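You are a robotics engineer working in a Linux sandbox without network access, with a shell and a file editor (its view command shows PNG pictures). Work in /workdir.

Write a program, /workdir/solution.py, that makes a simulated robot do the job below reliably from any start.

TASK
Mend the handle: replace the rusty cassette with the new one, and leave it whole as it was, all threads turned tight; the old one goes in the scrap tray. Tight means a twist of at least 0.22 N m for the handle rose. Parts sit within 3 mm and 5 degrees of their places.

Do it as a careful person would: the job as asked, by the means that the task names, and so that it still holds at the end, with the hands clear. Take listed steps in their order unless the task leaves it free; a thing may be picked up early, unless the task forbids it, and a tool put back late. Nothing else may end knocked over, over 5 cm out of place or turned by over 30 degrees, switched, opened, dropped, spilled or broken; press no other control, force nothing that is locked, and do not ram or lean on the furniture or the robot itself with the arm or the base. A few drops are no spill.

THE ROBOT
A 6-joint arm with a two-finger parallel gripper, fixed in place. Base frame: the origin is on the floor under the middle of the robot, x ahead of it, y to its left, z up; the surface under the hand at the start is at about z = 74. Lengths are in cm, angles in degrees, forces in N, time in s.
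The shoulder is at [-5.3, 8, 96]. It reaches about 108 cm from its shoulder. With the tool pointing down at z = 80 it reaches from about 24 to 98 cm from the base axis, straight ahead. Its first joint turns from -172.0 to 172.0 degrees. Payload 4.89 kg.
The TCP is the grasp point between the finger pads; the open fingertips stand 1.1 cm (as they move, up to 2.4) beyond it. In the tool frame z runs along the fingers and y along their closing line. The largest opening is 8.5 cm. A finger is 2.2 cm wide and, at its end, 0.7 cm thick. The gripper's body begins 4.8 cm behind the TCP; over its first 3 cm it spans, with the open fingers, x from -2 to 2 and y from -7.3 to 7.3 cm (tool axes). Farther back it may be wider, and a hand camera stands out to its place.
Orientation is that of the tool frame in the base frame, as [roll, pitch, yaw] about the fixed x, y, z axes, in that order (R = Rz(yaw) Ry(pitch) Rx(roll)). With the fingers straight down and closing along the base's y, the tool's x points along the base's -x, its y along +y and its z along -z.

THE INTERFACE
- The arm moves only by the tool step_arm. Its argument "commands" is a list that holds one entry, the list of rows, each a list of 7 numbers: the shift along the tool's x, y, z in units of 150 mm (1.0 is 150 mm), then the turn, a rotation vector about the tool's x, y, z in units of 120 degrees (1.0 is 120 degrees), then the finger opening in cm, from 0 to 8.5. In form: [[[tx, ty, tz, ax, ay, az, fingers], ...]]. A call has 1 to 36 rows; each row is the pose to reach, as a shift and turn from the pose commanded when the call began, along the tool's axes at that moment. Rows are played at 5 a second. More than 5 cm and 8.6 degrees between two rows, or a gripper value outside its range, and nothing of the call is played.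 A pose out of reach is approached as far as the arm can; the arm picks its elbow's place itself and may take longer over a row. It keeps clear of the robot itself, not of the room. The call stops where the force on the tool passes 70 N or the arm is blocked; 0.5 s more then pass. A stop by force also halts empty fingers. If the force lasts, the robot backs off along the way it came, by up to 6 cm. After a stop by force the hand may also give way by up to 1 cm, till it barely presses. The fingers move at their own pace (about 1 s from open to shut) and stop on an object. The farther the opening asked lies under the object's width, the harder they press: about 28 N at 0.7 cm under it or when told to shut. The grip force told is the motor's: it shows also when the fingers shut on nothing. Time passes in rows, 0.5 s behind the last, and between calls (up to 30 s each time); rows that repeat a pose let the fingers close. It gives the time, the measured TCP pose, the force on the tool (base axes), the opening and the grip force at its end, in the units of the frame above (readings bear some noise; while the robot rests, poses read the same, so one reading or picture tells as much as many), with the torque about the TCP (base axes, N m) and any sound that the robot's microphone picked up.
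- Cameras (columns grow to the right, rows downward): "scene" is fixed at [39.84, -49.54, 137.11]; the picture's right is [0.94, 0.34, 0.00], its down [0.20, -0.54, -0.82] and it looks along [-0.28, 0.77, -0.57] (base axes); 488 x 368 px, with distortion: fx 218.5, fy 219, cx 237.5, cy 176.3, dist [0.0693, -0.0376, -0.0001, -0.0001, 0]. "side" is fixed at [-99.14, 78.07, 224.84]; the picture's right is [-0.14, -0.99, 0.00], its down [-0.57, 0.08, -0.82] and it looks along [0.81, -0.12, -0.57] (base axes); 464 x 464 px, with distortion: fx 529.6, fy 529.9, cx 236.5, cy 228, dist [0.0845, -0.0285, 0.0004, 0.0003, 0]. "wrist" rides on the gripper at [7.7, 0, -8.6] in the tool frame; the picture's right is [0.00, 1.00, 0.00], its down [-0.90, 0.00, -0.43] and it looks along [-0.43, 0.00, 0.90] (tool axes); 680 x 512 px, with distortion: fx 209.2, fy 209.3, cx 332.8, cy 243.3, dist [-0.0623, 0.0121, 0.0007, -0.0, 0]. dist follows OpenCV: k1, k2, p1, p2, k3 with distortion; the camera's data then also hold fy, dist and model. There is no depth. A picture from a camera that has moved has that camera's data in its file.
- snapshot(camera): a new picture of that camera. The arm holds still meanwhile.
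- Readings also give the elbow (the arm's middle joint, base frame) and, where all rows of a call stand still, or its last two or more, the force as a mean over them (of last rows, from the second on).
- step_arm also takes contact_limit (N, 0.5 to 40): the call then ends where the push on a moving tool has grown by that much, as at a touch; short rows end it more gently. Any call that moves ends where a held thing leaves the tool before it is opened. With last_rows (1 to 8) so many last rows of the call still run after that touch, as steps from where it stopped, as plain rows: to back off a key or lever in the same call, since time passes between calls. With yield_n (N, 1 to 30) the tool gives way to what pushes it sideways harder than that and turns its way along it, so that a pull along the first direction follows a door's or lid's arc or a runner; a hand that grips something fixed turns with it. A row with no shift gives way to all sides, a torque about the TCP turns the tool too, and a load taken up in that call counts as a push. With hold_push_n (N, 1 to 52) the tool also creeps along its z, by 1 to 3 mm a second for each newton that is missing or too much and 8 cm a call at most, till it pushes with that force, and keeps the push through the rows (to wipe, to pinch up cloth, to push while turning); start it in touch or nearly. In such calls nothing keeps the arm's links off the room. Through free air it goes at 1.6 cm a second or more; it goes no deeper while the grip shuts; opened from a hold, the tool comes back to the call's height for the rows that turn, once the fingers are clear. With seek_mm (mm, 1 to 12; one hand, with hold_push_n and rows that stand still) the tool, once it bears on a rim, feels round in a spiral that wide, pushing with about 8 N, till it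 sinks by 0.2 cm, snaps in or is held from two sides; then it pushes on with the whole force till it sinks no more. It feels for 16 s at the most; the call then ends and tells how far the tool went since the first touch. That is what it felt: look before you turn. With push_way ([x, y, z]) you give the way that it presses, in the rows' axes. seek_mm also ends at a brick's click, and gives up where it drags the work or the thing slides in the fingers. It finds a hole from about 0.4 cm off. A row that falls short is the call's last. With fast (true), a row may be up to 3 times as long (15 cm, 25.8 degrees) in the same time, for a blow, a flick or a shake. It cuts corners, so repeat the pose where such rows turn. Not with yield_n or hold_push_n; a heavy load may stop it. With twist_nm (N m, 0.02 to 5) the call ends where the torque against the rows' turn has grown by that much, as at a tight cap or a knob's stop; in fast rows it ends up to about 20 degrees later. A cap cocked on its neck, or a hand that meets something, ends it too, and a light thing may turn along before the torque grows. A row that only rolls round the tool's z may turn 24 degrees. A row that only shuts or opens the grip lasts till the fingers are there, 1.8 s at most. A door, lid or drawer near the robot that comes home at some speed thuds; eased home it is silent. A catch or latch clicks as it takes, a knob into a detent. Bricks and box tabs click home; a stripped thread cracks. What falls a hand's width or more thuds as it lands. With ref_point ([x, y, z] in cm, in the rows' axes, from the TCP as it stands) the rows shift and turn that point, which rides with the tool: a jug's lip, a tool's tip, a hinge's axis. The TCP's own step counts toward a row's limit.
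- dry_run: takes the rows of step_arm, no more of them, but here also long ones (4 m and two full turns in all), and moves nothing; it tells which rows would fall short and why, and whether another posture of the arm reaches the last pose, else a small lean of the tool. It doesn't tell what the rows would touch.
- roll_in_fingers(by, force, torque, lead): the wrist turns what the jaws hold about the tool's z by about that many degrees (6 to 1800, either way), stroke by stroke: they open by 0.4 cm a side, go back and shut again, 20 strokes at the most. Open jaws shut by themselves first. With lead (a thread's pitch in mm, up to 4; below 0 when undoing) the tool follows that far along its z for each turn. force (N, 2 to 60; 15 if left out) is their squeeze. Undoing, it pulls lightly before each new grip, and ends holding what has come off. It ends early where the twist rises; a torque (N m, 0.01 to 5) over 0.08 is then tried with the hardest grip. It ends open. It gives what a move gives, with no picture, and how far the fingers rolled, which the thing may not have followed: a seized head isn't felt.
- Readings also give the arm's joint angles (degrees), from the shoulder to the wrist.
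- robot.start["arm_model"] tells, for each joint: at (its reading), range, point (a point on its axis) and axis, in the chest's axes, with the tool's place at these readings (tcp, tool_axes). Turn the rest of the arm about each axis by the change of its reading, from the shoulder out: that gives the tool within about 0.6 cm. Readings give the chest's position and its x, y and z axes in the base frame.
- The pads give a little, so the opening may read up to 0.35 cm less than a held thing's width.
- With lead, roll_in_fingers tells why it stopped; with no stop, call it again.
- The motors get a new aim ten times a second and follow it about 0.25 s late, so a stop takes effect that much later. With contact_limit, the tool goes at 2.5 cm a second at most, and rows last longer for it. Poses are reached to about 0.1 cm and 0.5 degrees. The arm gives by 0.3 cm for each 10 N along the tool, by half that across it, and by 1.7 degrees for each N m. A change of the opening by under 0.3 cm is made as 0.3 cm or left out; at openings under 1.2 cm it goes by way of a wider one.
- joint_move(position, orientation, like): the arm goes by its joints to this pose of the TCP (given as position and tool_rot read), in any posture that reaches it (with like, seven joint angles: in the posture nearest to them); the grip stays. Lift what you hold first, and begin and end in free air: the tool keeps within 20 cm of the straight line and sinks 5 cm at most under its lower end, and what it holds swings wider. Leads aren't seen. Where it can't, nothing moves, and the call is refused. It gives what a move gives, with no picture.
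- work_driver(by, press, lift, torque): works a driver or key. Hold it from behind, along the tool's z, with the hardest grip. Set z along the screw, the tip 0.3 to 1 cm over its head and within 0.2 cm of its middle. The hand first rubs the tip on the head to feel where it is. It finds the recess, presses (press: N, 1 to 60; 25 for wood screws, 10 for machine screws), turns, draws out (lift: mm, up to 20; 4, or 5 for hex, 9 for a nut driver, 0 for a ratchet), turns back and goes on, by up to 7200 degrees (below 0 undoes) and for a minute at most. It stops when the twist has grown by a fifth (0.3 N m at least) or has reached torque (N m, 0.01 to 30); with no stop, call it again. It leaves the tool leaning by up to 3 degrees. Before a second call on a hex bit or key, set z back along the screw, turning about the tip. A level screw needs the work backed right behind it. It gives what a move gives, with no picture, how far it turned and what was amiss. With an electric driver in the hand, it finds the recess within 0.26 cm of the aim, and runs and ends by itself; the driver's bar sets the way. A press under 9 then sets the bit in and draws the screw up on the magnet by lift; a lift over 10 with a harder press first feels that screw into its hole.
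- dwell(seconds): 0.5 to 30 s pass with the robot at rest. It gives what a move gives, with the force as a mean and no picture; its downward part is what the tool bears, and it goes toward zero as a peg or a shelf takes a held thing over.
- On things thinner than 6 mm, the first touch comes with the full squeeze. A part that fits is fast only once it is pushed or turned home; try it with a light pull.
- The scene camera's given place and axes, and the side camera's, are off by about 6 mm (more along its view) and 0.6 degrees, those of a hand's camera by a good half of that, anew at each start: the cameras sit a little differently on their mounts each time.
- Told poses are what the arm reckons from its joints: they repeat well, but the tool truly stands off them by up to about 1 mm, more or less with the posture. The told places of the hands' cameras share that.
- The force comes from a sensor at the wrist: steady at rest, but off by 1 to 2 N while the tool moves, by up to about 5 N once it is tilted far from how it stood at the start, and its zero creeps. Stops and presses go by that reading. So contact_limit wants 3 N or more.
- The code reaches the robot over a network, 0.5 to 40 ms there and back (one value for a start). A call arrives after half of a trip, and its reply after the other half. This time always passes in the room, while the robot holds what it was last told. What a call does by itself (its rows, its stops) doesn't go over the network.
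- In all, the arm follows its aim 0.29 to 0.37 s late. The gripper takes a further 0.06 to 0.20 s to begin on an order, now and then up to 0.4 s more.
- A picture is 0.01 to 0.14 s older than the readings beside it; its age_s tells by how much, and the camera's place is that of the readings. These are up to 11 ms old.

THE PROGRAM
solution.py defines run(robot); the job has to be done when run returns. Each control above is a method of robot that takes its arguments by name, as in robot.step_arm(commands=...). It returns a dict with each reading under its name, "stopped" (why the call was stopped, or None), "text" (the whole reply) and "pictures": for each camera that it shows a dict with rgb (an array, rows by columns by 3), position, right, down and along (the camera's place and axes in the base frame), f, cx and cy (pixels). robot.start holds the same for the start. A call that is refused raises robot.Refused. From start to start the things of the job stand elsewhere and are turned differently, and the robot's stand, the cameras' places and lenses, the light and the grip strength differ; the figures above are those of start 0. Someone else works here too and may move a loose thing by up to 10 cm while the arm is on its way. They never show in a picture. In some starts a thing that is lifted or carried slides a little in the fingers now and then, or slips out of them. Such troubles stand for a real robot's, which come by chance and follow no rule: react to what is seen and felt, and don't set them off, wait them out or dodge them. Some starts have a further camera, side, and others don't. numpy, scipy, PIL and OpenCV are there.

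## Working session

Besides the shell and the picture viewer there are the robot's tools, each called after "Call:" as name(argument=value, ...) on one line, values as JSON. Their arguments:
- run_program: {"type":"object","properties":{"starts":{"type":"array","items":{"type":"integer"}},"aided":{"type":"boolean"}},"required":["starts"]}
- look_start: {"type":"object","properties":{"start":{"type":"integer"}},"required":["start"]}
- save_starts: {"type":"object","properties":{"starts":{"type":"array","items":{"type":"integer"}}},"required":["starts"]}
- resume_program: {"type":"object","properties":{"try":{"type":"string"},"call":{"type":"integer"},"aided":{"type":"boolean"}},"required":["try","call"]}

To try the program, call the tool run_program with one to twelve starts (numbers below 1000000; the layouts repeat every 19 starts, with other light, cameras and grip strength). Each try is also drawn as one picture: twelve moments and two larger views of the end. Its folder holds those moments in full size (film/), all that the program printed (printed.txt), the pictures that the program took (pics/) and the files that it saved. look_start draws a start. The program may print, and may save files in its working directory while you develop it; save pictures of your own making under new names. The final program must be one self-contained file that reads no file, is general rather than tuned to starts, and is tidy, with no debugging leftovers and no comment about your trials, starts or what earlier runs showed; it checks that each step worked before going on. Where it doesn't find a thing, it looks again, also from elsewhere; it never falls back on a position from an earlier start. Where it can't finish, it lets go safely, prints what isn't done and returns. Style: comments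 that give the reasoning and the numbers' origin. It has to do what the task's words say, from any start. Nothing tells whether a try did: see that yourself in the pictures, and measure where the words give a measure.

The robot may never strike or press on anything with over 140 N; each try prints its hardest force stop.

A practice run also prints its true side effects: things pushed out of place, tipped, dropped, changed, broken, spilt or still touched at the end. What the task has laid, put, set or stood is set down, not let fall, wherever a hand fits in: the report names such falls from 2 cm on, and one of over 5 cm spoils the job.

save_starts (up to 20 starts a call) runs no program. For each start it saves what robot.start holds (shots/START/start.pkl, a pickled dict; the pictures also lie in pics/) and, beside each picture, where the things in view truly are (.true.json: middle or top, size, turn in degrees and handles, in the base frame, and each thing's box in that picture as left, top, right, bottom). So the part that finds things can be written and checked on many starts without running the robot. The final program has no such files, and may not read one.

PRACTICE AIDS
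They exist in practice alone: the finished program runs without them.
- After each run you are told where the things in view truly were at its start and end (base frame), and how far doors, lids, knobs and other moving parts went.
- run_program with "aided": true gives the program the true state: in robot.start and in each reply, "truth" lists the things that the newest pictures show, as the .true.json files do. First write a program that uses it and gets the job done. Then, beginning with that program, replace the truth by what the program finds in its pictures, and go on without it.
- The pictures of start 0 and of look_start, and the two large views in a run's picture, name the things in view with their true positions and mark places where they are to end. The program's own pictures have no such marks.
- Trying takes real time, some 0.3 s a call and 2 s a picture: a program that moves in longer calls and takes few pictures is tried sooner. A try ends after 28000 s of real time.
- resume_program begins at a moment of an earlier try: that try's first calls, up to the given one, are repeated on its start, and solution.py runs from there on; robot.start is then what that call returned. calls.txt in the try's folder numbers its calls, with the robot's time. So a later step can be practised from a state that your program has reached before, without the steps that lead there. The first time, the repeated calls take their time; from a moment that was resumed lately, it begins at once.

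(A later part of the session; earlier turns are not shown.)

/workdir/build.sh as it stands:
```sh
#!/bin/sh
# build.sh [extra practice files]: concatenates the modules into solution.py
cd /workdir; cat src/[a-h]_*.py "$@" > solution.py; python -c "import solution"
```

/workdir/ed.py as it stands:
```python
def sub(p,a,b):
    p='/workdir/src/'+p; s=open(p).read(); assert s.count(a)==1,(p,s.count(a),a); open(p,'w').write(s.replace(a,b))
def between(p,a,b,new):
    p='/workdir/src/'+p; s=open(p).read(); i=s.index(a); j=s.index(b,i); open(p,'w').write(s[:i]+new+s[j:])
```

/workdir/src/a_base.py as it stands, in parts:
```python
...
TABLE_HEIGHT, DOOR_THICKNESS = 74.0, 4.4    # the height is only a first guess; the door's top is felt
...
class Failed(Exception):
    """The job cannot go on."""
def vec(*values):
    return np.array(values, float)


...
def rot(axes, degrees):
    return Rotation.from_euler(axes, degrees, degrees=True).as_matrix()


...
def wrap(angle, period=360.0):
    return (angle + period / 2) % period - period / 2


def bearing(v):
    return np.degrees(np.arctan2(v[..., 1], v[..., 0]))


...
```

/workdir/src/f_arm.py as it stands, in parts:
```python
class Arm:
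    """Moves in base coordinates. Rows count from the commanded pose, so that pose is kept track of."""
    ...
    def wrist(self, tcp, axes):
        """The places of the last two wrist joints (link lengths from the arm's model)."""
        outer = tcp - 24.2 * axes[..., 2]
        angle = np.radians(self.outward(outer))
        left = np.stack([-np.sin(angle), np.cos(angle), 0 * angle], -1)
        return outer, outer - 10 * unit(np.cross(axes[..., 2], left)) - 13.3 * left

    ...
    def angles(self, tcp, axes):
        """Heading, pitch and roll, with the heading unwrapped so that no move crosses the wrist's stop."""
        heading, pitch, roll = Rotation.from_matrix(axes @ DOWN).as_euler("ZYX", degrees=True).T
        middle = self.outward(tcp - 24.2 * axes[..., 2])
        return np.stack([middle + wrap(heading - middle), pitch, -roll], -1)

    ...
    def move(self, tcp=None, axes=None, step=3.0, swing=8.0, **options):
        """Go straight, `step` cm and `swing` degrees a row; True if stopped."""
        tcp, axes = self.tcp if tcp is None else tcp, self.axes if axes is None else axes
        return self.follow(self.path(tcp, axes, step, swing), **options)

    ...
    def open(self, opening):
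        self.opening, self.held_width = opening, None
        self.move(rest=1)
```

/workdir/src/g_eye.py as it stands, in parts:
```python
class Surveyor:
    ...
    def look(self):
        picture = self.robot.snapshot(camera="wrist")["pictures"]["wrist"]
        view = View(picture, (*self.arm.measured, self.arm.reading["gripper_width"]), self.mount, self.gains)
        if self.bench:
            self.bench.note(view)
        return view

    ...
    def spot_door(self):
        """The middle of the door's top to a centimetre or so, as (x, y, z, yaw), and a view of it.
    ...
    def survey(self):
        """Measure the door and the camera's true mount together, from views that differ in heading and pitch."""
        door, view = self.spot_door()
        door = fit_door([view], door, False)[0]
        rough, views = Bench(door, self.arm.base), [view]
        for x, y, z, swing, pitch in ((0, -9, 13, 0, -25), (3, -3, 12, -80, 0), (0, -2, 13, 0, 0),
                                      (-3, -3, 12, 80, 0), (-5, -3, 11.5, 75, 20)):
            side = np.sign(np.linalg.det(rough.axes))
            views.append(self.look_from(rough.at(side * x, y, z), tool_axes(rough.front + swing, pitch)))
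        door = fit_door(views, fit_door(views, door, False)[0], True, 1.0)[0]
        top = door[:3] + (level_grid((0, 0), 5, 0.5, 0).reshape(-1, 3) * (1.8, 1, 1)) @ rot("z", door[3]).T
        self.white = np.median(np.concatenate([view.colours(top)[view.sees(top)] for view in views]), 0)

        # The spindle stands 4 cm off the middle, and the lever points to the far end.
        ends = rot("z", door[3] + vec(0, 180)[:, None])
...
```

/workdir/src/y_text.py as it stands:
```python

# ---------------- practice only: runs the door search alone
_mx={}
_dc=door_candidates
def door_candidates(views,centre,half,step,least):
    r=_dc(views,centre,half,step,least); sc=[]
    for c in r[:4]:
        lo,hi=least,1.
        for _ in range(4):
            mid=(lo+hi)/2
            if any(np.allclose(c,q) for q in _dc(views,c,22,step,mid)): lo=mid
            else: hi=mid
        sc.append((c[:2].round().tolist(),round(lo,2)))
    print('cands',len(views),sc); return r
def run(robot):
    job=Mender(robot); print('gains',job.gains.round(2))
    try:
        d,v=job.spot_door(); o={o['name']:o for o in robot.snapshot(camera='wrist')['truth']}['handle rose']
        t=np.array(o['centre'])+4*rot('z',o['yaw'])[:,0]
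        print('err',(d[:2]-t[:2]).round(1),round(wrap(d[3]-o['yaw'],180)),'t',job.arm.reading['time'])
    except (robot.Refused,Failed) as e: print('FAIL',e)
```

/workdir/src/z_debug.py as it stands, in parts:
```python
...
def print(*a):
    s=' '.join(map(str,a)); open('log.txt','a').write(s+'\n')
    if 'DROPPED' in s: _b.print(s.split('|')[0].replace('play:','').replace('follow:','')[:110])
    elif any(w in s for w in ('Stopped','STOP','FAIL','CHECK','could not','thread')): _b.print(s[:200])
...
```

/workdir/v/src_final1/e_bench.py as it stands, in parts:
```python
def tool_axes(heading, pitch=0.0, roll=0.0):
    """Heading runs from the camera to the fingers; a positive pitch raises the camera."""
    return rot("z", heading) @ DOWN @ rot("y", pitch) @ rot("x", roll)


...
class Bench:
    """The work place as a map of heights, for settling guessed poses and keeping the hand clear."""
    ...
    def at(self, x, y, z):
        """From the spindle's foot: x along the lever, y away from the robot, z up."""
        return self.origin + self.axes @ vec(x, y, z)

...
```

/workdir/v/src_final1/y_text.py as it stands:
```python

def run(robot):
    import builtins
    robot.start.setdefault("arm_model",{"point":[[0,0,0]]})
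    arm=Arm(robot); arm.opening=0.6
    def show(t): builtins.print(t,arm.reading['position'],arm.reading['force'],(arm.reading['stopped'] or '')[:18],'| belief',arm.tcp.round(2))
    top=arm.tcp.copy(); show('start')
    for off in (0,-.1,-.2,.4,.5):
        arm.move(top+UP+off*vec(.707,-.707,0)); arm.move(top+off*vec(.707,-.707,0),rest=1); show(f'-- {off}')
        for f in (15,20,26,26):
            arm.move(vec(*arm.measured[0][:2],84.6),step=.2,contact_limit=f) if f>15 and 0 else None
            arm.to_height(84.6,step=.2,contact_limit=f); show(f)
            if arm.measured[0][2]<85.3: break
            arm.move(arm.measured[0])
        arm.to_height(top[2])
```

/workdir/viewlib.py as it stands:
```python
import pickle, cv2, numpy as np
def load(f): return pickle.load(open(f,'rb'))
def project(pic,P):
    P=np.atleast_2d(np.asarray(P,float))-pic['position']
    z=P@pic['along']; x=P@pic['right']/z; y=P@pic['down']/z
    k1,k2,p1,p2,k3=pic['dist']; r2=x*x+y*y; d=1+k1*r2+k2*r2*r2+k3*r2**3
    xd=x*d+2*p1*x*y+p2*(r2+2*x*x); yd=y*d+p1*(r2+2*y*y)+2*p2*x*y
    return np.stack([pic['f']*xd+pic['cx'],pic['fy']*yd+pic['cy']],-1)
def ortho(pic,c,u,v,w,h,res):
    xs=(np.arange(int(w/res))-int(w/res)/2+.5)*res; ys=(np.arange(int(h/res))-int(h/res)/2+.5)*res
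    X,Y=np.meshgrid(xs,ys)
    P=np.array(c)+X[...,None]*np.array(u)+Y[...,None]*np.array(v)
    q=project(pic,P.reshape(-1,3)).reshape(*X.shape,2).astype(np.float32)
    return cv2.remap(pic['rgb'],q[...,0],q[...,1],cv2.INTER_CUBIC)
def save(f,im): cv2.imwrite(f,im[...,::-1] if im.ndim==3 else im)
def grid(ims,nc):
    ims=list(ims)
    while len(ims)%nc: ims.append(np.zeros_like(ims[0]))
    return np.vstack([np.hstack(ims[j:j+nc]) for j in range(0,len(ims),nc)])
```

```bash
cd /workdir && head -c 3500 runs/056_start341/calls.txt; echo; head -c 1800 runs/056_start265/calls.txt; python - <<'E'
from dev import *
from PIL import Image
ims=[]
for r in ('056_start341','056_start265'):
    for f in sorted(glob.glob(f'runs/{r}/pics/*wrist.png'))[1:7]:
        ims.append(cv2.resize(np.array(Image.open(f).convert('RGB')),(408,307),interpolation=cv2.INTER_AREA))
save('v/x.png',grid(ims,3))
E
```

```text
1 2.3 s step_arm
2 2.3 s snapshot
3 4.4 s step_arm
4 4.4 s snapshot
5 5.3 s step_arm
6 5.3 s snapshot
7 7.2 s step_arm
8 7.2 s snapshot
9 8.2 s step_arm
10 8.2 s snapshot
11 9.3 s step_arm
12 9.3 s snapshot
13 10.4 s step_arm
14 10.4 s snapshot
15 11.5 s step_arm
16 11.5 s snapshot
17 12.6 s step_arm
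18 12.6 s snapshot
19 13.5 s step_arm
20 13.5 s snapshot
21 14.4 s step_arm
22 14.4 s snapshot
23 16.2 s step_arm
24 16.2 s snapshot
25 17.3 s step_arm
26 17.3 s snapshot
27 18.4 s step_arm
28 18.4 s snapshot
29 19.4 s step_arm
30 19.5 s snapshot
31 20.4 s step_arm
32 20.4 s snapshot
33 21.3 s step_arm
34 21.3 s snapshot
35 22.7 s step_arm
36 22.7 s snapshot
37 23.8 s step_arm
38 23.8 s snapshot
39 24.7 s step_arm
40 24.7 s snapshot
41 25.6 s step_arm
42 25.6 s snapshot
43 26.8 s step_arm
44 26.8 s snapshot
45 29.1 s step_arm
46 29.1 s snapshot
47 31.2 s step_arm
48 31.2 s snapshot
49 32.1 s step_arm
50 32.1 s snapshot
51 33.9 s step_arm
52 33.9 s snapshot
53 35.0 s step_arm
54 35.0 s snapshot
55 36.1 s step_arm
56 36.1 s snapshot
57 37.1 s step_arm
58 37.1 s snapshot
59 38.2 s step_arm
60 38.2 s snapshot
61 39.3 s step_arm
62 39.3 s snapshot
63 40.2 s step_arm
64 40.2 s snapshot
65 41.1 s step_arm
66 41.1 s snapshot
67 42.9 s step_arm
68 42.9 s snapshot
69 44.0 s step_arm
70 44.0 s snapshot

1 2.1 s step_arm
2 2.1 s snapshot
3 4.7 s step_arm
4 4.7 s snapshot
5 5.8 s step_arm
6 5.8 s snapshot
7 7.5 s step_arm
8 7.5 s snapshot
9 8.6 s step_arm
10 8.6 s snapshot
11 27.7 s step_arm
12 27.7 s snapshot
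13 28.3 s snapshot
```

View /workdir/v/x.png

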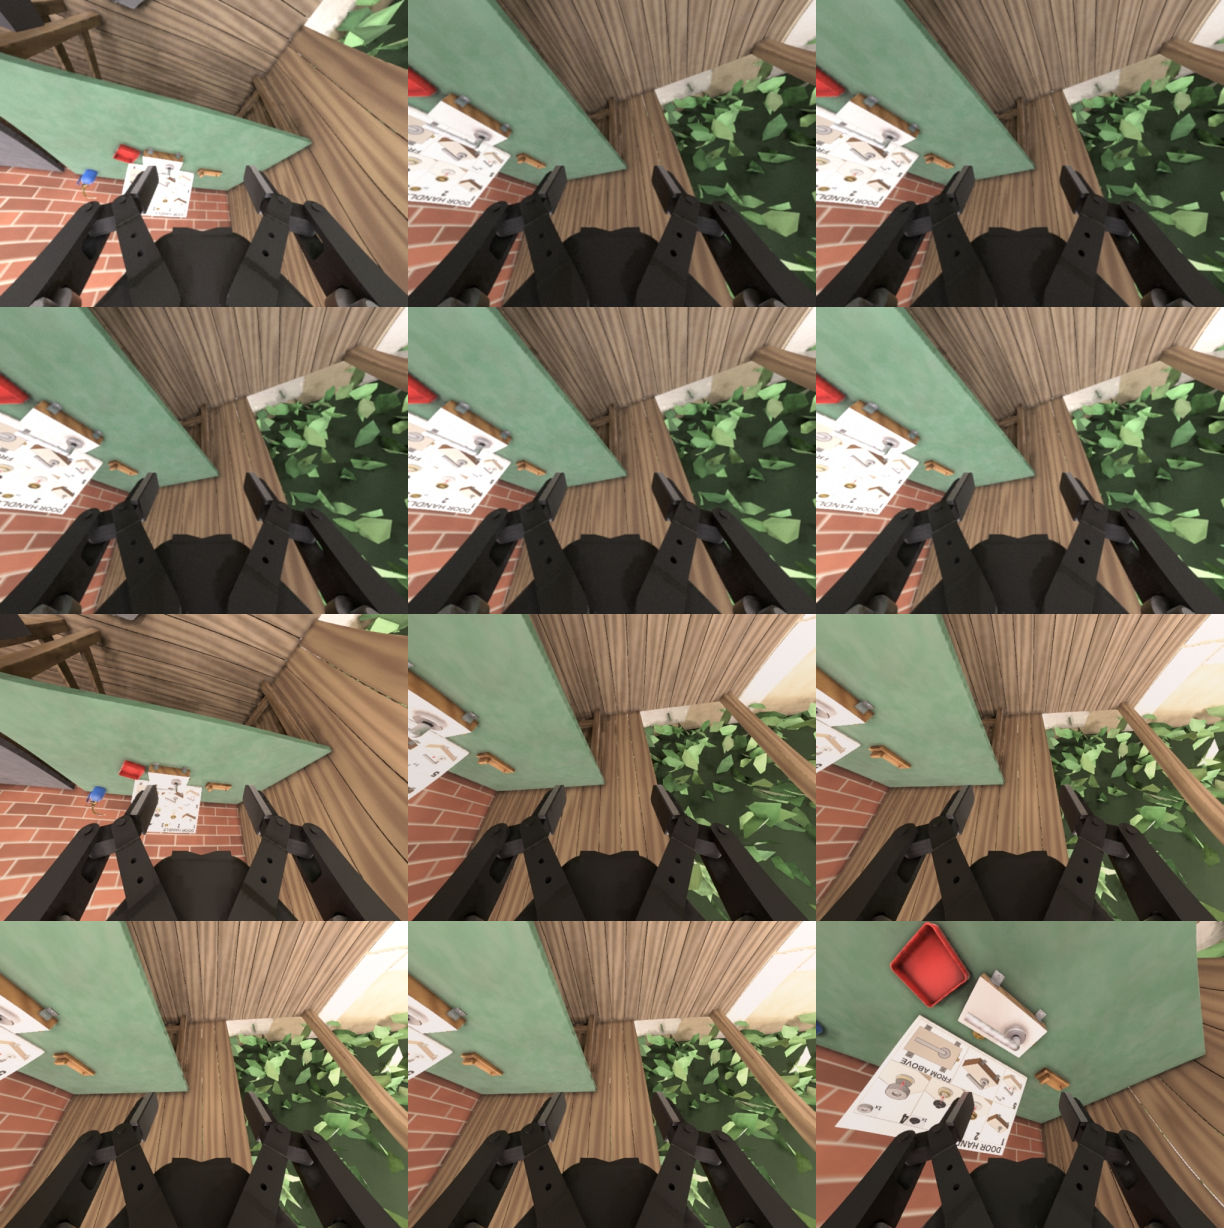

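```bash
cd /workdir && cat > src/y_stop.py <<'E'

_play0=Arm.play
_n=[0]
def _p(self,poses,**k):
    a=self.tcp.round(1),self.angles(self.tcp,self.axes).round()
    r=_play0(self,poses,**k); g=self.reading
    print('CALL',len(poses),*a,'->',poses[-1][0].round(1),self.angles(*poses[-1]).round(),'|',g['stopped'],g['force'],g['wrist_torque'],g['joint angles'])
    _n[0]+=1
    if _n[0]==3: print(g['text'])
    if _n[0]>=5: raise Failed('enough')
    return r
Arm.play=_p
E
./build.sh src/y_text.py src/y_stop.py
```

```text
(no output)
```

Call:
run_program(starts=[341], aided=true)

```text
start 341: the program ran to its end; ended at 8 s after 9 calls; force stops 0; side effects: none; picture: runs/057_start341/film.png
truly, at the start (base frame, cm): cassette middle [73.3, 39.5, 74.4], turned -78.0 degrees; handle rose middle [65.0, 47.0, 79.3], turned -90.0 degrees; door lever middle [65.0, 41.2, 83.0], turned -90.0 degrees; lev scrap top [65.3, 24.0, 74.4], turned -23.0 degrees
truly, at the end (base frame, cm): cassette middle [73.3, 39.5, 74.4], turned -78.0 degrees; nylon bush middle [65.0, 47.0, 80.2], turned -90.0 degrees; handle rose middle [65.0, 47.0, 79.3], turned -90.0 degrees; door lever middle [65.0, 41.2, 83.0], turned -90.0 degrees; lev scrap top [65.3, 24.0, 74.4], turned -23.0 degrees
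gains [1. 1. 1.]
CALL 8 [ 10.8  45.9 104.8] [0. 0. 0.] -> [ 10.8  45.9 104.8] [ 19. -30.  -0.] | None [0.0, -0.7, -0.3] [0.1, -0.03, 0.01] [80.4, -7.5, 0.0, 120.1, 128.1, 115.9, 57.8]
CALL 10 [ 10.8  45.9 104.8] [ 19. -30.  -0.] -> [ 10.8  45.9 104.8] [ 84. -30.  -0.] | None [-0.1, -0.3, -0.9] [0.12, -0.04, -0.03] [68.0, -16.6, 0.0, 130.6, 143.8, 91.7, 3.0]
CALL 12 [ 10.9  45.9 104.8] [ 64. -30.  -0.] -> [ 10.8  45.9 104.8] [149. -30.  -0.] | None [0.0, -0.5, -1.1] [0.16, -0.04, -0.03] [68.0, -16.6, 0.0, 130.6, 143.8, 91.8, 3.1]
time: 5.3
position: [10.86, 45.92, 104.78]
tool_rot: [180.0, 29.9, -115.5]
force: [0.0, -0.5, -1.1]
wrist_torque: [0.16, -0.04, -0.03]
gripper_width: 8.52
finger_force: 0.0
joint angles: [68.0, -16.6, 0.0, 130.6, 143.8, 91.8, 3.1]
elbow: [0.8, -11.0, 136.73]
out of reach, approached as far as the arm can: row 1 (row 1: the arm would meet the robot's body; short by 0.0 cm and 8.0 degrees)
joints allow a turn about the tool's z of: [170.0, -170.0]
chest position: [-0.01, 0.01, 95.98]
chest axes: [[1.0, 0.0, 0.0], [0.0, 1.0, 0.0], [0.0, 0.0, 1.0]]
cands 3 [([61.0, 44.0], 0.31), ([91.0, 61.0], 0.15), ([91.0, 23.0], 0.15), ([76.0, 24.0], 0.15)]
CALL 14 [ 10.9  45.9 104.8] [ 64. -30.  -0.] -> [ 47.6  33.3 104.8] [ 39. -20.  -0.] | None [0.0, -0.5, -1.0] [0.16, -0.01, -0.03] [68.0, -16.6, 0.0, 130.6, 143.8, 91.8, 3.1]
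cands 1 []
CALL 18 [ 10.9  45.9 104.8] [ 64. -30.  -0.] -> [ 61.2  39.7 104.8] [ 36. -20.  -0.] | None [-0.1, -0.5, -0.8] [0.14, -0.02, -0.02] [67.9, -16.5, 0.0, 130.5, 143.9, 91.7, 3.0]
FAIL enough
```

```bash
cd /workdir && cat > e1.py <<'E'
from ed import *
between('g_eye.py','    def spot_door','    def survey','''    def spot_door(self):
        """The middle of the door's top to a centimetre or so, as (x, y, z, yaw), and a view of it.

        The hand looks about from one post after another on an arc round the robot. From afar, the
        leaflet or things on the floor may pass for the door, so each guess is checked from near by.
        """
        arm = self.arm
        hub = vec(*arm.base[:2], max(arm.tcp[2], TABLE_HEIGHT + 29))    # over the leaflet, which stands 27 cm tall
        nearest = 57        # closer in, the leaning wrist would meet the robot's body

        def glance(heading, radius, pan, pitch):
            swing = wrap(bearing(arm.tcp - hub) - heading)
            for way in heading + np.linspace(swing, 0, 2 + int(abs(swing) / 31))[1:]:
                # Gently, as it is not known yet what stands about.
                arm.move(hub + radius * rot("z", way)[:, 0], tool_axes(way + pan, pitch), rest=1, contact_limit=12)
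            return self.look()

        for heading in bearing(arm.tcp - hub) + vec(0, -30, 30, 60, -60):
            views = [glance(heading, nearest, pan, -30) for pan in (-65, 0, 65)]
            for door in door_candidates(views, arm.tcp, 80, 1.0, 0.15)[:5]:
                way, distance = bearing(door[:3] - hub), np.linalg.norm(door[:2] - hub[:2])
                if 45 < distance < 105 and abs(wrap(way - heading)) < 70:       # within easy reach
                    view = glance(way, np.clip(distance - 17, nearest, 70), 0, -20)
                    close = door_candidates([view], door, 40, 0.5, 0.6)         # the door gives 0.7 to 0.9
                    if close:
                        return close[0], view
        raise Failed("the door was not found")

''')
E
python e1.py; cat > src/y_stop.py <<'E'

_play0=Arm.play
def _p(self,poses,**k):
    r=_play0(self,poses,**k); g=self.reading
    if r or 'out of reach' in g['text']: print('SHORT',g['stopped'],g['position'],[l for l in g['text'].splitlines() if 'reach' in l])
    return r
Arm.play=_p
E
./build.sh src/y_text.py src/y_stop.py; awk 'length>120' src/[a-h]_*.py; python - <<'E'
import pickle,os,numpy as np
for n in sorted(map(int,os.listdir('/workdir/shots'))):
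    if n%19==18:
        s=pickle.load(open(f'/workdir/shots/{n}/start.pkl','rb')); p=s['position']; print(n,p,round(np.degrees(np.arctan2(p[1],p[0]-6))))
E
```

```text
18 [40.2, 26.32, 106.77] 38
208 [55.84, 27.15, 112.34] 29
227 [37.07, 48.55, 107.46] 57
246 [49.9, 21.14, 102.87] 26
265 [14.25, 46.25, 102.95] 80
303 [38.4, 19.76, 103.04] 31
322 [46.83, 35.76, 104.47] 41
341 [10.85, 45.93, 104.75] 84
360 [54.34, 27.44, 112.64] 30
379 [16.07, 54.6, 107.25] 80
398 [60.18, 2.59, 111.29] 3
```

Call:
run_program(starts=[265,341,18,208,227,246,322,360,379,398,254,372], aided=true)

```text
start 265: the program ran to its end; ended at 38 s after 10 calls; force stops 0; side effects: none; picture: runs/058_start265/film.png
truly, at the start (base frame, cm): cassette middle [73.3, 39.5, 74.4], turned -78.0 degrees; nylon bush middle [65.0, 47.0, 80.2], turned -90.0 degrees; handle rose middle [65.0, 47.0, 79.3], turned -90.0 degrees; door lever middle [65.0, 41.2, 83.0], turned -90.0 degrees; lev scrap top [65.3, 24.0, 74.4], turned -23.0 degrees
truly, at the end (base frame, cm): cassette middle [73.3, 39.5, 74.4], turned -78.0 degrees; nylon bush middle [65.0, 47.0, 80.2], turned -90.0 degrees; handle rose middle [65.0, 47.0, 79.3], turned -90.0 degrees; door lever middle [65.0, 41.2, 83.0], turned -90.0 degrees; lev scrap top [65.3, 24.0, 74.4], turned -23.0 degrees; scrap tray middle [65.3, 24.0, 75.5], turned -23.0 degrees; leaflet middle [88.9, 43.9, 87.3], turned -92.0 degrees
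gains [1.   1.   1.01]
cands 3 [([79.0, 29.0], 0.31), ([62.0, 44.0], 0.26), ([74.0, 57.0], 0.2), ([93.0, 23.0], 0.15)]
cands 1 [([66.0, 43.0], 0.83)]
err [0.5 0.1] 0 t 37.2

start 341: the program ran to its end; ended at 38 s after 10 calls; force stops 0; side effects: none; picture: runs/058_start341/film.png
truly, at the start (base frame, cm): cassette middle [73.3, 39.5, 74.4], turned -78.0 degrees; handle rose middle [65.0, 47.0, 79.3], turned -90.0 degrees; door lever middle [65.0, 41.2, 83.0], turned -90.0 degrees; lev scrap top [65.3, 24.0, 74.4], turned -23.0 degrees
truly, at the end (base frame, cm): cassette middle [73.3, 39.5, 74.4], turned -78.0 degrees; nylon bush middle [65.0, 47.0, 80.2], turned -90.0 degrees; handle rose middle [65.0, 47.0, 79.3], turned -90.0 degrees; door lever middle [65.0, 41.2, 83.0], turned -90.0 degrees; lev scrap top [65.3, 24.0, 74.4], turned -23.0 degrees; leaflet middle [88.9, 43.9, 87.3], turned -92.0 degrees; scrap tray middle [65.3, 24.0, 75.5], turned -23.0 degrees
gains [1. 1. 1.]
cands 3 [([92.0, 60.0], 0.15), ([61.0, 44.0], 0.31), ([77.0, 58.0], 0.15), ([92.0, 27.0], 0.15)]
cands 1 [([65.0, 43.0], 0.9)]
err [-0.   0.2] 0 t 37.3

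start 18: the program ran to its end; ended at 16 s after 9 calls; force stops 0; side effects: none; picture: runs/058_start18/film.png
truly, at the start (base frame, cm): cassette middle [73.3, 39.5, 74.4], turned -78.0 degrees; handle rose middle [65.0, 47.0, 79.3], turned -90.0 degrees; door lever middle [65.0, 41.2, 83.0], turned -90.0 degrees; lev scrap top [65.3, 24.0, 74.4], turned -23.0 degrees; scrap tray middle [65.3, 24.0, 75.5], turned -23.0 degrees
truly, at the end (base frame, cm): cassette middle [73.3, 39.5, 74.4], turned -78.0 degrees; handle rose middle [65.0, 47.0, 79.3], turned -90.0 degrees; door lever middle [65.0, 41.2, 83.0], turned -90.0 degrees; lev scrap top [65.3, 24.0, 74.4], turned -23.0 degrees; scrap tray middle [65.3, 24.0, 75.5], turned -23.0 degrees; leaflet middle [88.9, 43.9, 87.3], turned -92.0 degrees
gains [1. 1. 1.]
cands 3 [([65.0, 43.0], 0.79), ([85.0, 28.0], 0.31), ([84.0, 60.0], 0.26), ([-19.0, 44.0], 0.15)]
cands 1 [([65.0, 43.0], 0.88)]
err [ 0.2 -0.2] 0 t 15.6

start 208: the program ran to its end; ended at 14 s after 9 calls; force stops 0; side effects: none; picture: runs/058_start208/film.png
truly, at the start (base frame, cm): cassette middle [73.3, 39.5, 74.4], turned -78.0 degrees; handle rose middle [65.0, 47.0, 79.3], turned -90.0 degrees; door lever middle [65.0, 41.2, 83.0], turned -90.0 degrees; lev scrap top [65.3, 24.0, 74.4], turned -23.0 degrees; scrap tray middle [65.3, 24.0, 75.5], turned -23.0 degrees
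truly, at the end (base frame, cm): cassette middle [73.3, 39.5, 74.4], turned -78.0 degrees; handle rose middle [65.0, 47.0, 79.3], turned -90.0 degrees; door lever middle [65.0, 41.2, 83.0], turned -90.0 degrees; lev scrap top [65.3, 24.0, 74.4], turned -23.0 degrees; scrap tray middle [65.3, 24.0, 75.5], turned -23.0 degrees
gains [1. 1. 1.]
cands 3 [([65.0, 42.0], 0.79), ([85.0, 27.0], 0.36), ([83.0, 59.0], 0.2), ([22.0, 51.0], 0.2)]
cands 1 [([65.0, 42.0], 0.88)]
err [-0.4 -0.7] 0 t 12.8

start 227: the program ran to its end; ended at 18 s after 9 calls; force stops 0; side effects: none; picture: runs/058_start227/film.png
truly, at the start (base frame, cm): cassette middle [73.3, 39.5, 74.4], turned -78.0 degrees; handle rose middle [65.0, 47.0, 79.3], turned -90.0 degrees; door lever middle [65.0, 41.2, 83.0], turned -90.0 degrees; lev scrap top [65.3, 24.0, 74.4], turned -23.0 degrees
truly, at the end (base frame, cm): cassette middle [73.3, 39.5, 74.4], turned -78.0 degrees; nylon bush middle [65.0, 47.0, 80.2], turned -90.0 degrees; handle rose middle [65.0, 47.0, 79.3], turned -90.0 degrees; door lever middle [65.0, 41.2, 83.0], turned -90.0 degrees; lev scrap top [65.3, 24.0, 74.4], turned -23.0 degrees; scrap tray middle [65.3, 24.0, 75.5], turned -23.0 degrees
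gains [1. 1. 1.]
cands 3 [([64.0, 43.0], 0.57), ([82.0, 59.0], 0.26), ([17.0, 65.0], 0.2), ([83.0, 26.0], 0.15)]
cands 1 [([65.0, 42.0], 0.85)]
err [-0.3 -1. ] 0 t 17.4

start 246: the program ran to its end; ended at 16 s after 9 calls; force stops 0; side effects: none; picture: runs/058_start246/film.png
truly, at the start (base frame, cm): nylon bush middle [65.0, 47.0, 80.2], turned -90.0 degrees; handle rose middle [65.0, 47.0, 79.3], turned -90.0 degrees; door lever middle [65.0, 41.2, 83.0], turned -90.0 degrees; lev scrap top [65.3, 24.0, 74.4], turned -23.0 degrees; scrap tray middle [65.3, 24.0, 75.5], turned -23.0 degrees
truly, at the end (base frame, cm): nylon bush middle [65.0, 47.0, 80.2], turned -90.0 degrees; handle rose middle [65.0, 47.0, 79.3], turned -90.0 degrees; door lever middle [65.0, 41.2, 83.0], turned -90.0 degrees; lev scrap top [65.3, 24.0, 74.4], turned -23.0 degrees; scrap tray middle [65.3, 24.0, 75.5], turned -23.0 degrees; leaflet middle [88.9, 43.9, 87.3], turned -92.0 degrees
gains [1. 1. 1.]
cands 3 [([65.0, 43.0], 0.79), ([85.0, 28.0], 0.36), ([83.0, 60.0], 0.15), ([94.0, 71.0], 0.15)]
cands 1 [([65.0, 43.0], 0.85)]
err [ 0.3 -0.3] 0 t 15.0

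start 322: the program ran to its end; ended at 12 s after 9 calls; force stops 0; side effects: none; picture: runs/058_start322/film.png
truly, at the start (base frame, cm): cassette middle [73.3, 39.5, 74.4], turned -78.0 degrees; nylon bush middle [65.0, 47.0, 80.2], turned -90.0 degrees; handle rose middle [65.0, 47.0, 79.3], turned -90.0 degrees; door lever middle [65.0, 41.2, 83.0], turned -90.0 degrees; lev scrap top [65.3, 24.0, 74.4], turned -23.0 degrees; scrap tray middle [65.3, 24.0, 75.5], turned -23.0 degrees
truly, at the end (base frame, cm): cassette middle [73.3, 39.5, 74.4], turned -78.0 degrees; nylon bush middle [65.0, 47.0, 80.2], turned -90.0 degrees; handle rose middle [65.0, 47.0, 79.3], turned -90.0 degrees; door lever middle [65.0, 41.2, 83.0], turned -90.0 degrees; lev scrap top [65.3, 24.0, 74.4], turned -23.0 degrees; scrap tray middle [65.3, 24.0, 75.5], turned -23.0 degrees; leaflet middle [88.9, 43.9, 87.3], turned -92.0 degrees
gains [1. 1. 1.]
cands 3 [([65.0, 44.0], 0.73), ([83.0, 60.0], 0.26), ([84.0, 29.0], 0.26), ([25.0, 54.0], 0.2)]
cands 1 [([65.0, 43.0], 0.9)]
err [-0.1  0.1] 0 t 11.3

start 360: the program ran to its end; ended at 13 s after 9 calls; force stops 0; side effects: none; picture: runs/058_start360/film.png
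truly, at the start (base frame, cm): cassette middle [73.3, 39.5, 74.4], turned -78.0 degrees; handle rose middle [65.0, 47.0, 79.3], turned -90.0 degrees; door lever middle [65.0, 41.2, 83.0], turned -90.0 degrees; lev scrap top [65.3, 24.0, 74.4], turned -23.0 degrees; scrap tray middle [65.3, 24.0, 75.5], turned -23.0 degrees
truly, at the end (base frame, cm): cassette middle [73.3, 39.5, 74.4], turned -78.0 degrees; handle rose middle [65.0, 47.0, 79.3], turned -90.0 degrees; door lever middle [65.0, 41.2, 83.0], turned -90.0 degrees; lev scrap top [65.3, 24.0, 74.4], turned -23.0 degrees; scrap tray middle [65.3, 24.0, 75.5], turned -23.0 degrees
gains [1. 1. 1.]
cands 3 [([66.0, 42.0], 0.84), ([83.0, 31.0], 0.36), ([28.0, 49.0], 0.26), ([85.0, 60.0], 0.26)]
cands 1 [([65.0, 43.0], 0.88)]
err [ 0.1 -0.4] 0 t 12.0

start 379: the program ran to its end; ended at 43 s after 11 calls; force stops 0; side effects: none; picture: runs/058_start379/film.png
truly, at the start (base frame, cm): cassette middle [73.3, 39.5, 74.4], turned -78.0 degrees; handle rose middle [65.0, 47.0, 79.3], turned -90.0 degrees; door lever middle [65.0, 41.2, 83.0], turned -90.0 degrees; lev scrap top [65.3, 24.0, 74.4], turned -23.0 degrees
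truly, at the end (base frame, cm): cassette middle [73.3, 39.5, 74.4], turned -78.0 degrees; handle rose middle [65.0, 47.0, 79.3], turned -90.0 degrees; door lever middle [65.0, 41.2, 83.0], turned -90.0 degrees; lev scrap top [65.3, 24.0, 74.4], turned -23.0 degrees; scrap tray middle [65.3, 24.0, 75.5], turned -23.0 degrees; leaflet middle [88.9, 43.9, 87.3], turned -92.0 degrees
gains [1. 1. 1.]
cands 3 [([91.0, 26.0], 0.15), ([61.0, 43.0], 0.31), ([81.0, 60.0], 0.26), ([-64.0, 89.0], 0.15)]
cands 1 [([65.0, 43.0], 0.83)]
err [0.3 0.1] 0 t 41.9

start 398: the program ran to its end; ended at 25 s after 10 calls; force stops 0; side effects: none; picture: runs/058_start398/film.png
truly, at the start (base frame, cm): cassette middle [73.3, 39.5, 74.4], turned -78.0 degrees; nylon bush middle [65.0, 47.0, 80.2], turned -90.0 degrees; handle rose middle [65.0, 47.0, 79.3], turned -90.0 degrees; door lever middle [65.0, 41.2, 83.0], turned -90.0 degrees; lev scrap top [65.3, 24.0, 74.4], turned -23.0 degrees; scrap tray middle [65.3, 24.0, 75.5], turned -23.0 degrees
truly, at the end (base frame, cm): cassette middle [73.3, 39.5, 74.4], turned -78.0 degrees; handle rose middle [65.0, 47.0, 79.3], turned -90.0 degrees; door lever middle [65.0, 41.2, 83.0], turned -90.0 degrees; lev scrap top [65.3, 24.0, 74.4], turned -23.0 degrees; scrap tray middle [65.3, 24.0, 75.5], turned -23.0 degrees
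gains [1. 1. 1.]
cands 3 [([65.0, 42.0], 0.79), ([22.0, 32.0], 0.52), ([86.0, 26.0], 0.52), ([26.0, 17.0], 0.15)]
cands 1 [([65.0, 42.0], 0.9)]
err [-0.1 -0.8] 0 t 24.4

start 254: the program ran to its end; ended at 30 s after 10 calls; force stops 0; side effects: none; picture: runs/058_start254/film.png
truly, at the start (base frame, cm): cassette middle [39.0, 68.0, 74.4], turned 34.0 degrees; nylon bush middle [19.8, 72.1, 80.2], turned -45.0 degrees; handle rose middle [19.8, 72.1, 79.3], turned -45.0 degrees; door lever middle [23.9, 68.0, 83.0], turned -45.0 degrees; lev scrap top [33.2, 49.4, 74.4], turned -115.0 degrees; scrap tray middle [33.2, 49.4, 75.5], turned -115.0 degrees
truly, at the end (base frame, cm): cassette middle [39.0, 68.0, 74.4], turned 34.0 degrees; handle rose middle [19.8, 72.1, 79.3], turned -45.0 degrees; door lever middle [23.9, 68.0, 83.0], turned -45.0 degrees; lev scrap top [33.2, 49.4, 74.4], turned -115.0 degrees; scrap tray middle [33.2, 49.4, 75.5], turned -115.0 degrees
gains [1.02 1.   1.  ]
cands 3 [([23.0, 68.0], 0.84), ([0.0, 30.0], 0.52), ([54.0, 74.0], 0.47), ([32.0, 96.0], 0.26)]
cands 1 [([23.0, 69.0], 0.9)]
err [ 0.2 -0.5] 0 t 29.4

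start 372: the program ran to its end; ended at 35 s after 10 calls; force stops 0; side effects: none; picture: runs/058_start372/film.png
truly, at the start (base frame, cm): cassette middle [26.1, 67.6, 74.4], turned -33.0 degrees; handle rose middle [19.8, 86.3, 79.3], turned -45.0 degrees; door lever middle [23.9, 82.2, 83.0], turned -45.0 degrees; lev scrap top [48.8, 62.2, 74.4], turned -45.0 degrees
truly, at the end (base frame, cm): cassette middle [26.1, 67.6, 74.4], turned -33.0 degrees; handle rose middle [19.8, 86.3, 79.3], turned -45.0 degrees; door lever middle [23.9, 82.2, 83.0], turned -45.0 degrees; lev scrap top [48.8, 62.2, 74.4], turned -45.0 degrees
gains [0.97 1.   1.  ]
cands 3 [([23.0, 83.0], 0.68), ([51.0, 87.0], 0.52), ([7.0, 44.0], 0.2), ([26.0, 112.0], 0.15)]
cands 1 [([23.0, 83.0], 0.83)]
err [-0.1 -0.2] 0 t 34.3
```

```bash
cd /workdir && cat > e1.py <<'E'
from ed import *
sub('g_eye.py','TABLE_HEIGHT + 29))    # over','TABLE_HEIGHT + 31))    # over')
sub('g_eye.py','''        rough, views = Bench(door, self.arm.base), [view]
''','''        rough, views = Bench(door, self.arm.base), [view]
        self.arm.move(rough.at(0, -9, self.arm.tcp[2] - door[2]))       # across first, clear of the leaflet
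''')
E
python e1.py; cat > src/y_blind.py <<'E'

_dc2=door_candidates
_k=[0]
def door_candidates(views,*a):
    if len(views)==3:
        _k[0]+=1
        if _k[0]<5: return []
    return _dc2(views,*a)
E
./build.sh src/y_text.py src/y_stop.py src/y_blind.py
```

```text
(no output)
```

Call:
run_program(starts=[341,398,233,106], aided=true)

```text
start 341: the program ran to its end; ended at 125 s after 40 calls; force stops 0; side effects: none; picture: runs/059_start341/film.png
truly, at the start (base frame, cm): cassette middle [73.3, 39.5, 74.4], turned -78.0 degrees; handle rose middle [65.0, 47.0, 79.3], turned -90.0 degrees; door lever middle [65.0, 41.2, 83.0], turned -90.0 degrees; lev scrap top [65.3, 24.0, 74.4], turned -23.0 degrees
truly, at the end (base frame, cm): cassette middle [73.3, 39.5, 74.4], turned -78.0 degrees; nylon bush middle [65.0, 47.0, 80.2], turned -90.0 degrees; handle rose middle [65.0, 47.0, 79.3], turned -90.0 degrees; door lever middle [65.0, 41.2, 83.0], turned -90.0 degrees; lev scrap top [65.3, 24.0, 74.4], turned -23.0 degrees; scrap tray middle [65.3, 24.0, 75.5], turned -23.0 degrees; leaflet middle [88.9, 43.9, 87.3], turned -92.0 degrees
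gains [1. 1. 1.]
SHORT None [-26.16, 44.76, 105.02] ["out of reach, approached as far as the arm can: row 6 (row 6: the arm would meet the robot's body; short by 2.0 cm and 7.0 degrees)"]
SHORT None [-26.44, 44.62, 105.01] ["out of reach, approached as far as the arm can: row 1 (row 1: the arm would meet the robot's body; short by 2.7 cm and 1.0 degrees)"]
SHORT None [-27.41, 43.76, 105.04] ["out of reach, approached as far as the arm can: row 1 (row 1: the arm would meet the robot's body; short by 0.6 cm and 2.0 degrees)"]
SHORT None [-26.85, 44.1, 105.04] ["out of reach, approached as far as the arm can: row 1 (row 1: the arm would meet the robot's body; short by 1.1 cm and 5.0 degrees)"]
SHORT None [-26.59, 44.15, 105.02] ["out of reach, approached as far as the arm can: row 1 (row 1: the arm would meet the robot's body; short by 2.6 cm and 7.0 degrees)"]
SHORT None [-26.6, 44.16, 105.03] ["out of reach, approached as far as the arm can: row 1 (row 1: the arm would meet the robot's body; short by 2.9 cm and 7.0 degrees)"]
SHORT None [-26.6, 44.15, 105.03] ["out of reach, approached as far as the arm can: row 1 (row 1: the arm would meet the robot's body; short by 2.9 cm and 6.0 degrees)"]
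cands 3 [([65.0, 42.0], 0.79), ([85.0, 28.0], 0.47), ([6.0, 39.0], 0.2), ([-22.0, 60.0], 0.15)]
cands 1 [([65.0, 43.0], 0.88)]
err [ 0.1 -0.3] 0 t 124.0

start 398: the program ran to its end; ended at 133 s after 34 calls; force stops 0; side effects: none; picture: runs/059_start398/film.png
truly, at the start (base frame, cm): cassette middle [73.3, 39.5, 74.4], turned -78.0 degrees; nylon bush middle [65.0, 47.0, 80.2], turned -90.0 degrees; handle rose middle [65.0, 47.0, 79.3], turned -90.0 degrees; door lever middle [65.0, 41.2, 83.0], turned -90.0 degrees; lev scrap top [65.3, 24.0, 74.4], turned -23.0 degrees; scrap tray middle [65.3, 24.0, 75.5], turned -23.0 degrees
truly, at the end (base frame, cm): cassette middle [73.3, 39.5, 74.4], turned -78.0 degrees; nylon bush middle [65.0, 47.0, 80.2], turned -90.0 degrees; handle rose middle [65.0, 47.0, 79.3], turned -90.0 degrees; door lever middle [65.0, 41.2, 83.0], turned -90.0 degrees; lev scrap top [65.3, 24.0, 74.4], turned -23.0 degrees
gains [1. 1. 1.]
cands 3 [([82.0, 19.0], 0.52), ([-36.0, -33.0], 0.15), ([60.0, 32.0], 0.15), ([90.0, 32.0], 0.15)]
FAIL the door was not found

start 233: the program ran to its end; ended at 163 s after 38 calls; force stops 0; side effects: none; picture: runs/059_start233/film.png
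truly, at the start (base frame, cm): cassette middle [26.0, 80.2, 74.4], turned 30.0 degrees; handle rose middle [12.7, 79.2, 79.3], turned -45.0 degrees; door lever middle [16.8, 75.1, 83.0], turned -45.0 degrees; lev scrap top [41.7, 55.2, 74.4], turned -45.0 degrees; scrap tray middle [41.7, 55.2, 75.5], turned -45.0 degrees
truly, at the end (base frame, cm): cassette middle [26.0, 80.2, 74.4], turned 30.0 degrees; handle rose middle [12.7, 79.2, 79.3], turned -45.0 degrees; door lever middle [16.8, 75.1, 83.0], turned -45.0 degrees; lev scrap top [41.7, 55.2, 74.4], turned -45.0 degrees
gains [1.01 1.   1.  ]
cands 3 [([-14.0, -77.0], 0.57), ([9.0, -50.0], 0.15)]
cands 1 []
FAIL the door was not found

start 106: the program ran to its end; ended at 95 s after 39 calls; force stops 0; side effects: none; picture: runs/059_start106/film.png
truly, at the start (base frame, cm): cassette middle [26.1, 67.6, 74.4], turned -33.0 degrees; handle rose middle [19.8, 86.3, 79.3], turned -45.0 degrees; door lever middle [23.9, 82.2, 83.0], turned -45.0 degrees; lev scrap top [48.8, 62.2, 74.4], turned -45.0 degrees
truly, at the end (base frame, cm): cassette middle [26.1, 67.6, 74.4], turned -33.0 degrees; nylon bush middle [19.8, 86.3, 80.2], turned -45.0 degrees; handle rose middle [19.8, 86.3, 79.3], turned -45.0 degrees; door lever middle [23.9, 82.2, 83.0], turned -45.0 degrees; lev scrap top [48.8, 62.2, 74.4], turned -45.0 degrees; scrap tray middle [48.8, 62.2, 75.5], turned -45.0 degrees
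gains [1. 1. 1.]
SHORT None [-26.7, 45.56, 105.75] ["out of reach, approached as far as the arm can: row 2 (row 2: the arm would meet the robot's body; short by 2.1 cm and 2.0 degrees)"]
SHORT None [-27.05, 45.16, 105.76] ["out of reach, approached as far as the arm can: row 1 (row 1: the arm would meet the robot's body; short by 1.6 cm and 6.0 degrees)"]
SHORT None [-27.64, 44.6, 105.74] ["out of reach, approached as far as the arm can: row 1 (row 1: the arm would meet the robot's body; short by 0.5 cm and 3.0 degrees)"]
SHORT None [-27.99, 44.19, 105.76] ["out of reach, approached as far as the arm can: row 1 (row 1: the arm would meet the robot's body; short by 2.5 cm and 2.0 degrees)"]
SHORT None [-28.03, 44.11, 105.77] ["out of reach, approached as far as the arm can: row 1 (row 1: the arm would meet the robot's body; short by 1.2 cm and 7.0 degrees)"]
SHORT None [-28.03, 44.12, 105.77] ["out of reach, approached as far as the arm can: row 1 (row 1: the arm would meet the robot's body; short by 2.4 cm and 8.0 degrees)"]
SHORT None [-28.03, 44.12, 105.77] ["out of reach, approached as far as the arm can: row 1 (row 1: the arm would meet the robot's body; short by 1.7 cm and 8.0 degrees)"]
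SHORT None [-28.03, 44.12, 105.77] ["out of reach, approached as far as the arm can: row 1 (row 1: the arm would meet the robot's body; short by 1.3 cm and 8.0 degrees)"]
SHORT None [-28.03, 44.12, 105.77] ["out of reach, approached as far as the arm can: row 1 (row 1: the arm would meet the robot's body; short by 2.2 cm and 8.0 degrees)"]
cands 3 [([23.0, 84.0], 0.68), ([50.0, 90.0], 0.47), ([-2.0, 47.0], 0.36), ([26.0, 114.0], 0.15)]
cands 1 [([23.0, 84.0], 0.8)]
err [0.7 0.8] 0 t 94.4
```

```bash
cd /workdir && python - <<'E'
import pickle,os,numpy as np
R=[]
for n in sorted(map(int,os.listdir('/workdir/shots'))):
    s=pickle.load(open(f'/workdir/shots/{n}/start.pkl','rb')); p=s['position']; R.append((n,round(np.degrees(np.arctan2(p[1],p[0]-6))),round(np.hypot(p[0]-6,p[1])),round(p[2]),round(s['tool_rot'][2])))
R=np.array(R); o=np.argsort(R[:,1]); print(R[o[:8]].tolist()); print(R[o[-10:]].tolist()); print(np.unique(R[:,4]))
E
./build.sh src/z_debug.py
```

```text
[[398, 3, 54, 111, 180], [15, 16, 54, 107, -180], [395, 18, 50, 103, 180], [333, 19, 50, 103, -180], [314, 24, 50, 112, 180], [246, 26, 49, 103, -180], [205, 26, 39, 108, 180], [312, 28, 48, 105, -180]]
[[214, 121, 54, 111, -180], [204, 121, 59, 110, 180], [106, 122, 58, 106, -180], [221, 122, 56, 112, 180], [250, 124, 63, 108, 180], [347, 125, 53, 108, 180], [359, 126, 59, 103, -180], [226, 127, 51, 113, 180], [340, 128, 61, 104, 180], [245, 129, 52, 113, 180]]
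[-180  180]
```

```bash
cd /workdir && cat > e1.py <<'E'
from ed import *
between('g_eye.py','''        nearest = 57''','''        raise Failed("the door was not found")''','''        radius = 65     # closer in, the leaning arm would meet the robot's body

        def glance(heading, pan, pitch):
            swing = wrap(bearing(arm.tcp - hub) - heading)
            for way in heading + np.linspace(swing, 0, 2 + int(abs(swing) / 31))[1:]:
                # Gently, as it is not known yet what stands about.
                arm.move(hub + radius * rot("z", way)[:, 0], tool_axes(way + pan, pitch), rest=1, contact_limit=12)
            return self.look()

        for heading in bearing(arm.tcp - hub) + vec(0, -30, 30, 60, -60):
            views = [glance(heading, pan, -30) for pan in (-70, 0, 70)]
            for door in door_candidates(views, arm.tcp, 80, 1.0, 0.15)[:5]:
                way, distance = bearing(door[:3] - hub), np.linalg.norm(door[:2] - hub[:2])
                if 45 < distance < 105 and abs(wrap(way - heading)) < 70:       # within easy reach
                    view = glance(way, 0, -20)
                    close = door_candidates([view], door, 40, 0.5, 0.6)         # the door gives 0.7 to 0.9
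                    if close:
                        return close[0], view
''')
E
python e1.py; ./build.sh src/y_text.py src/y_stop.py
```

```text
(no output)
```

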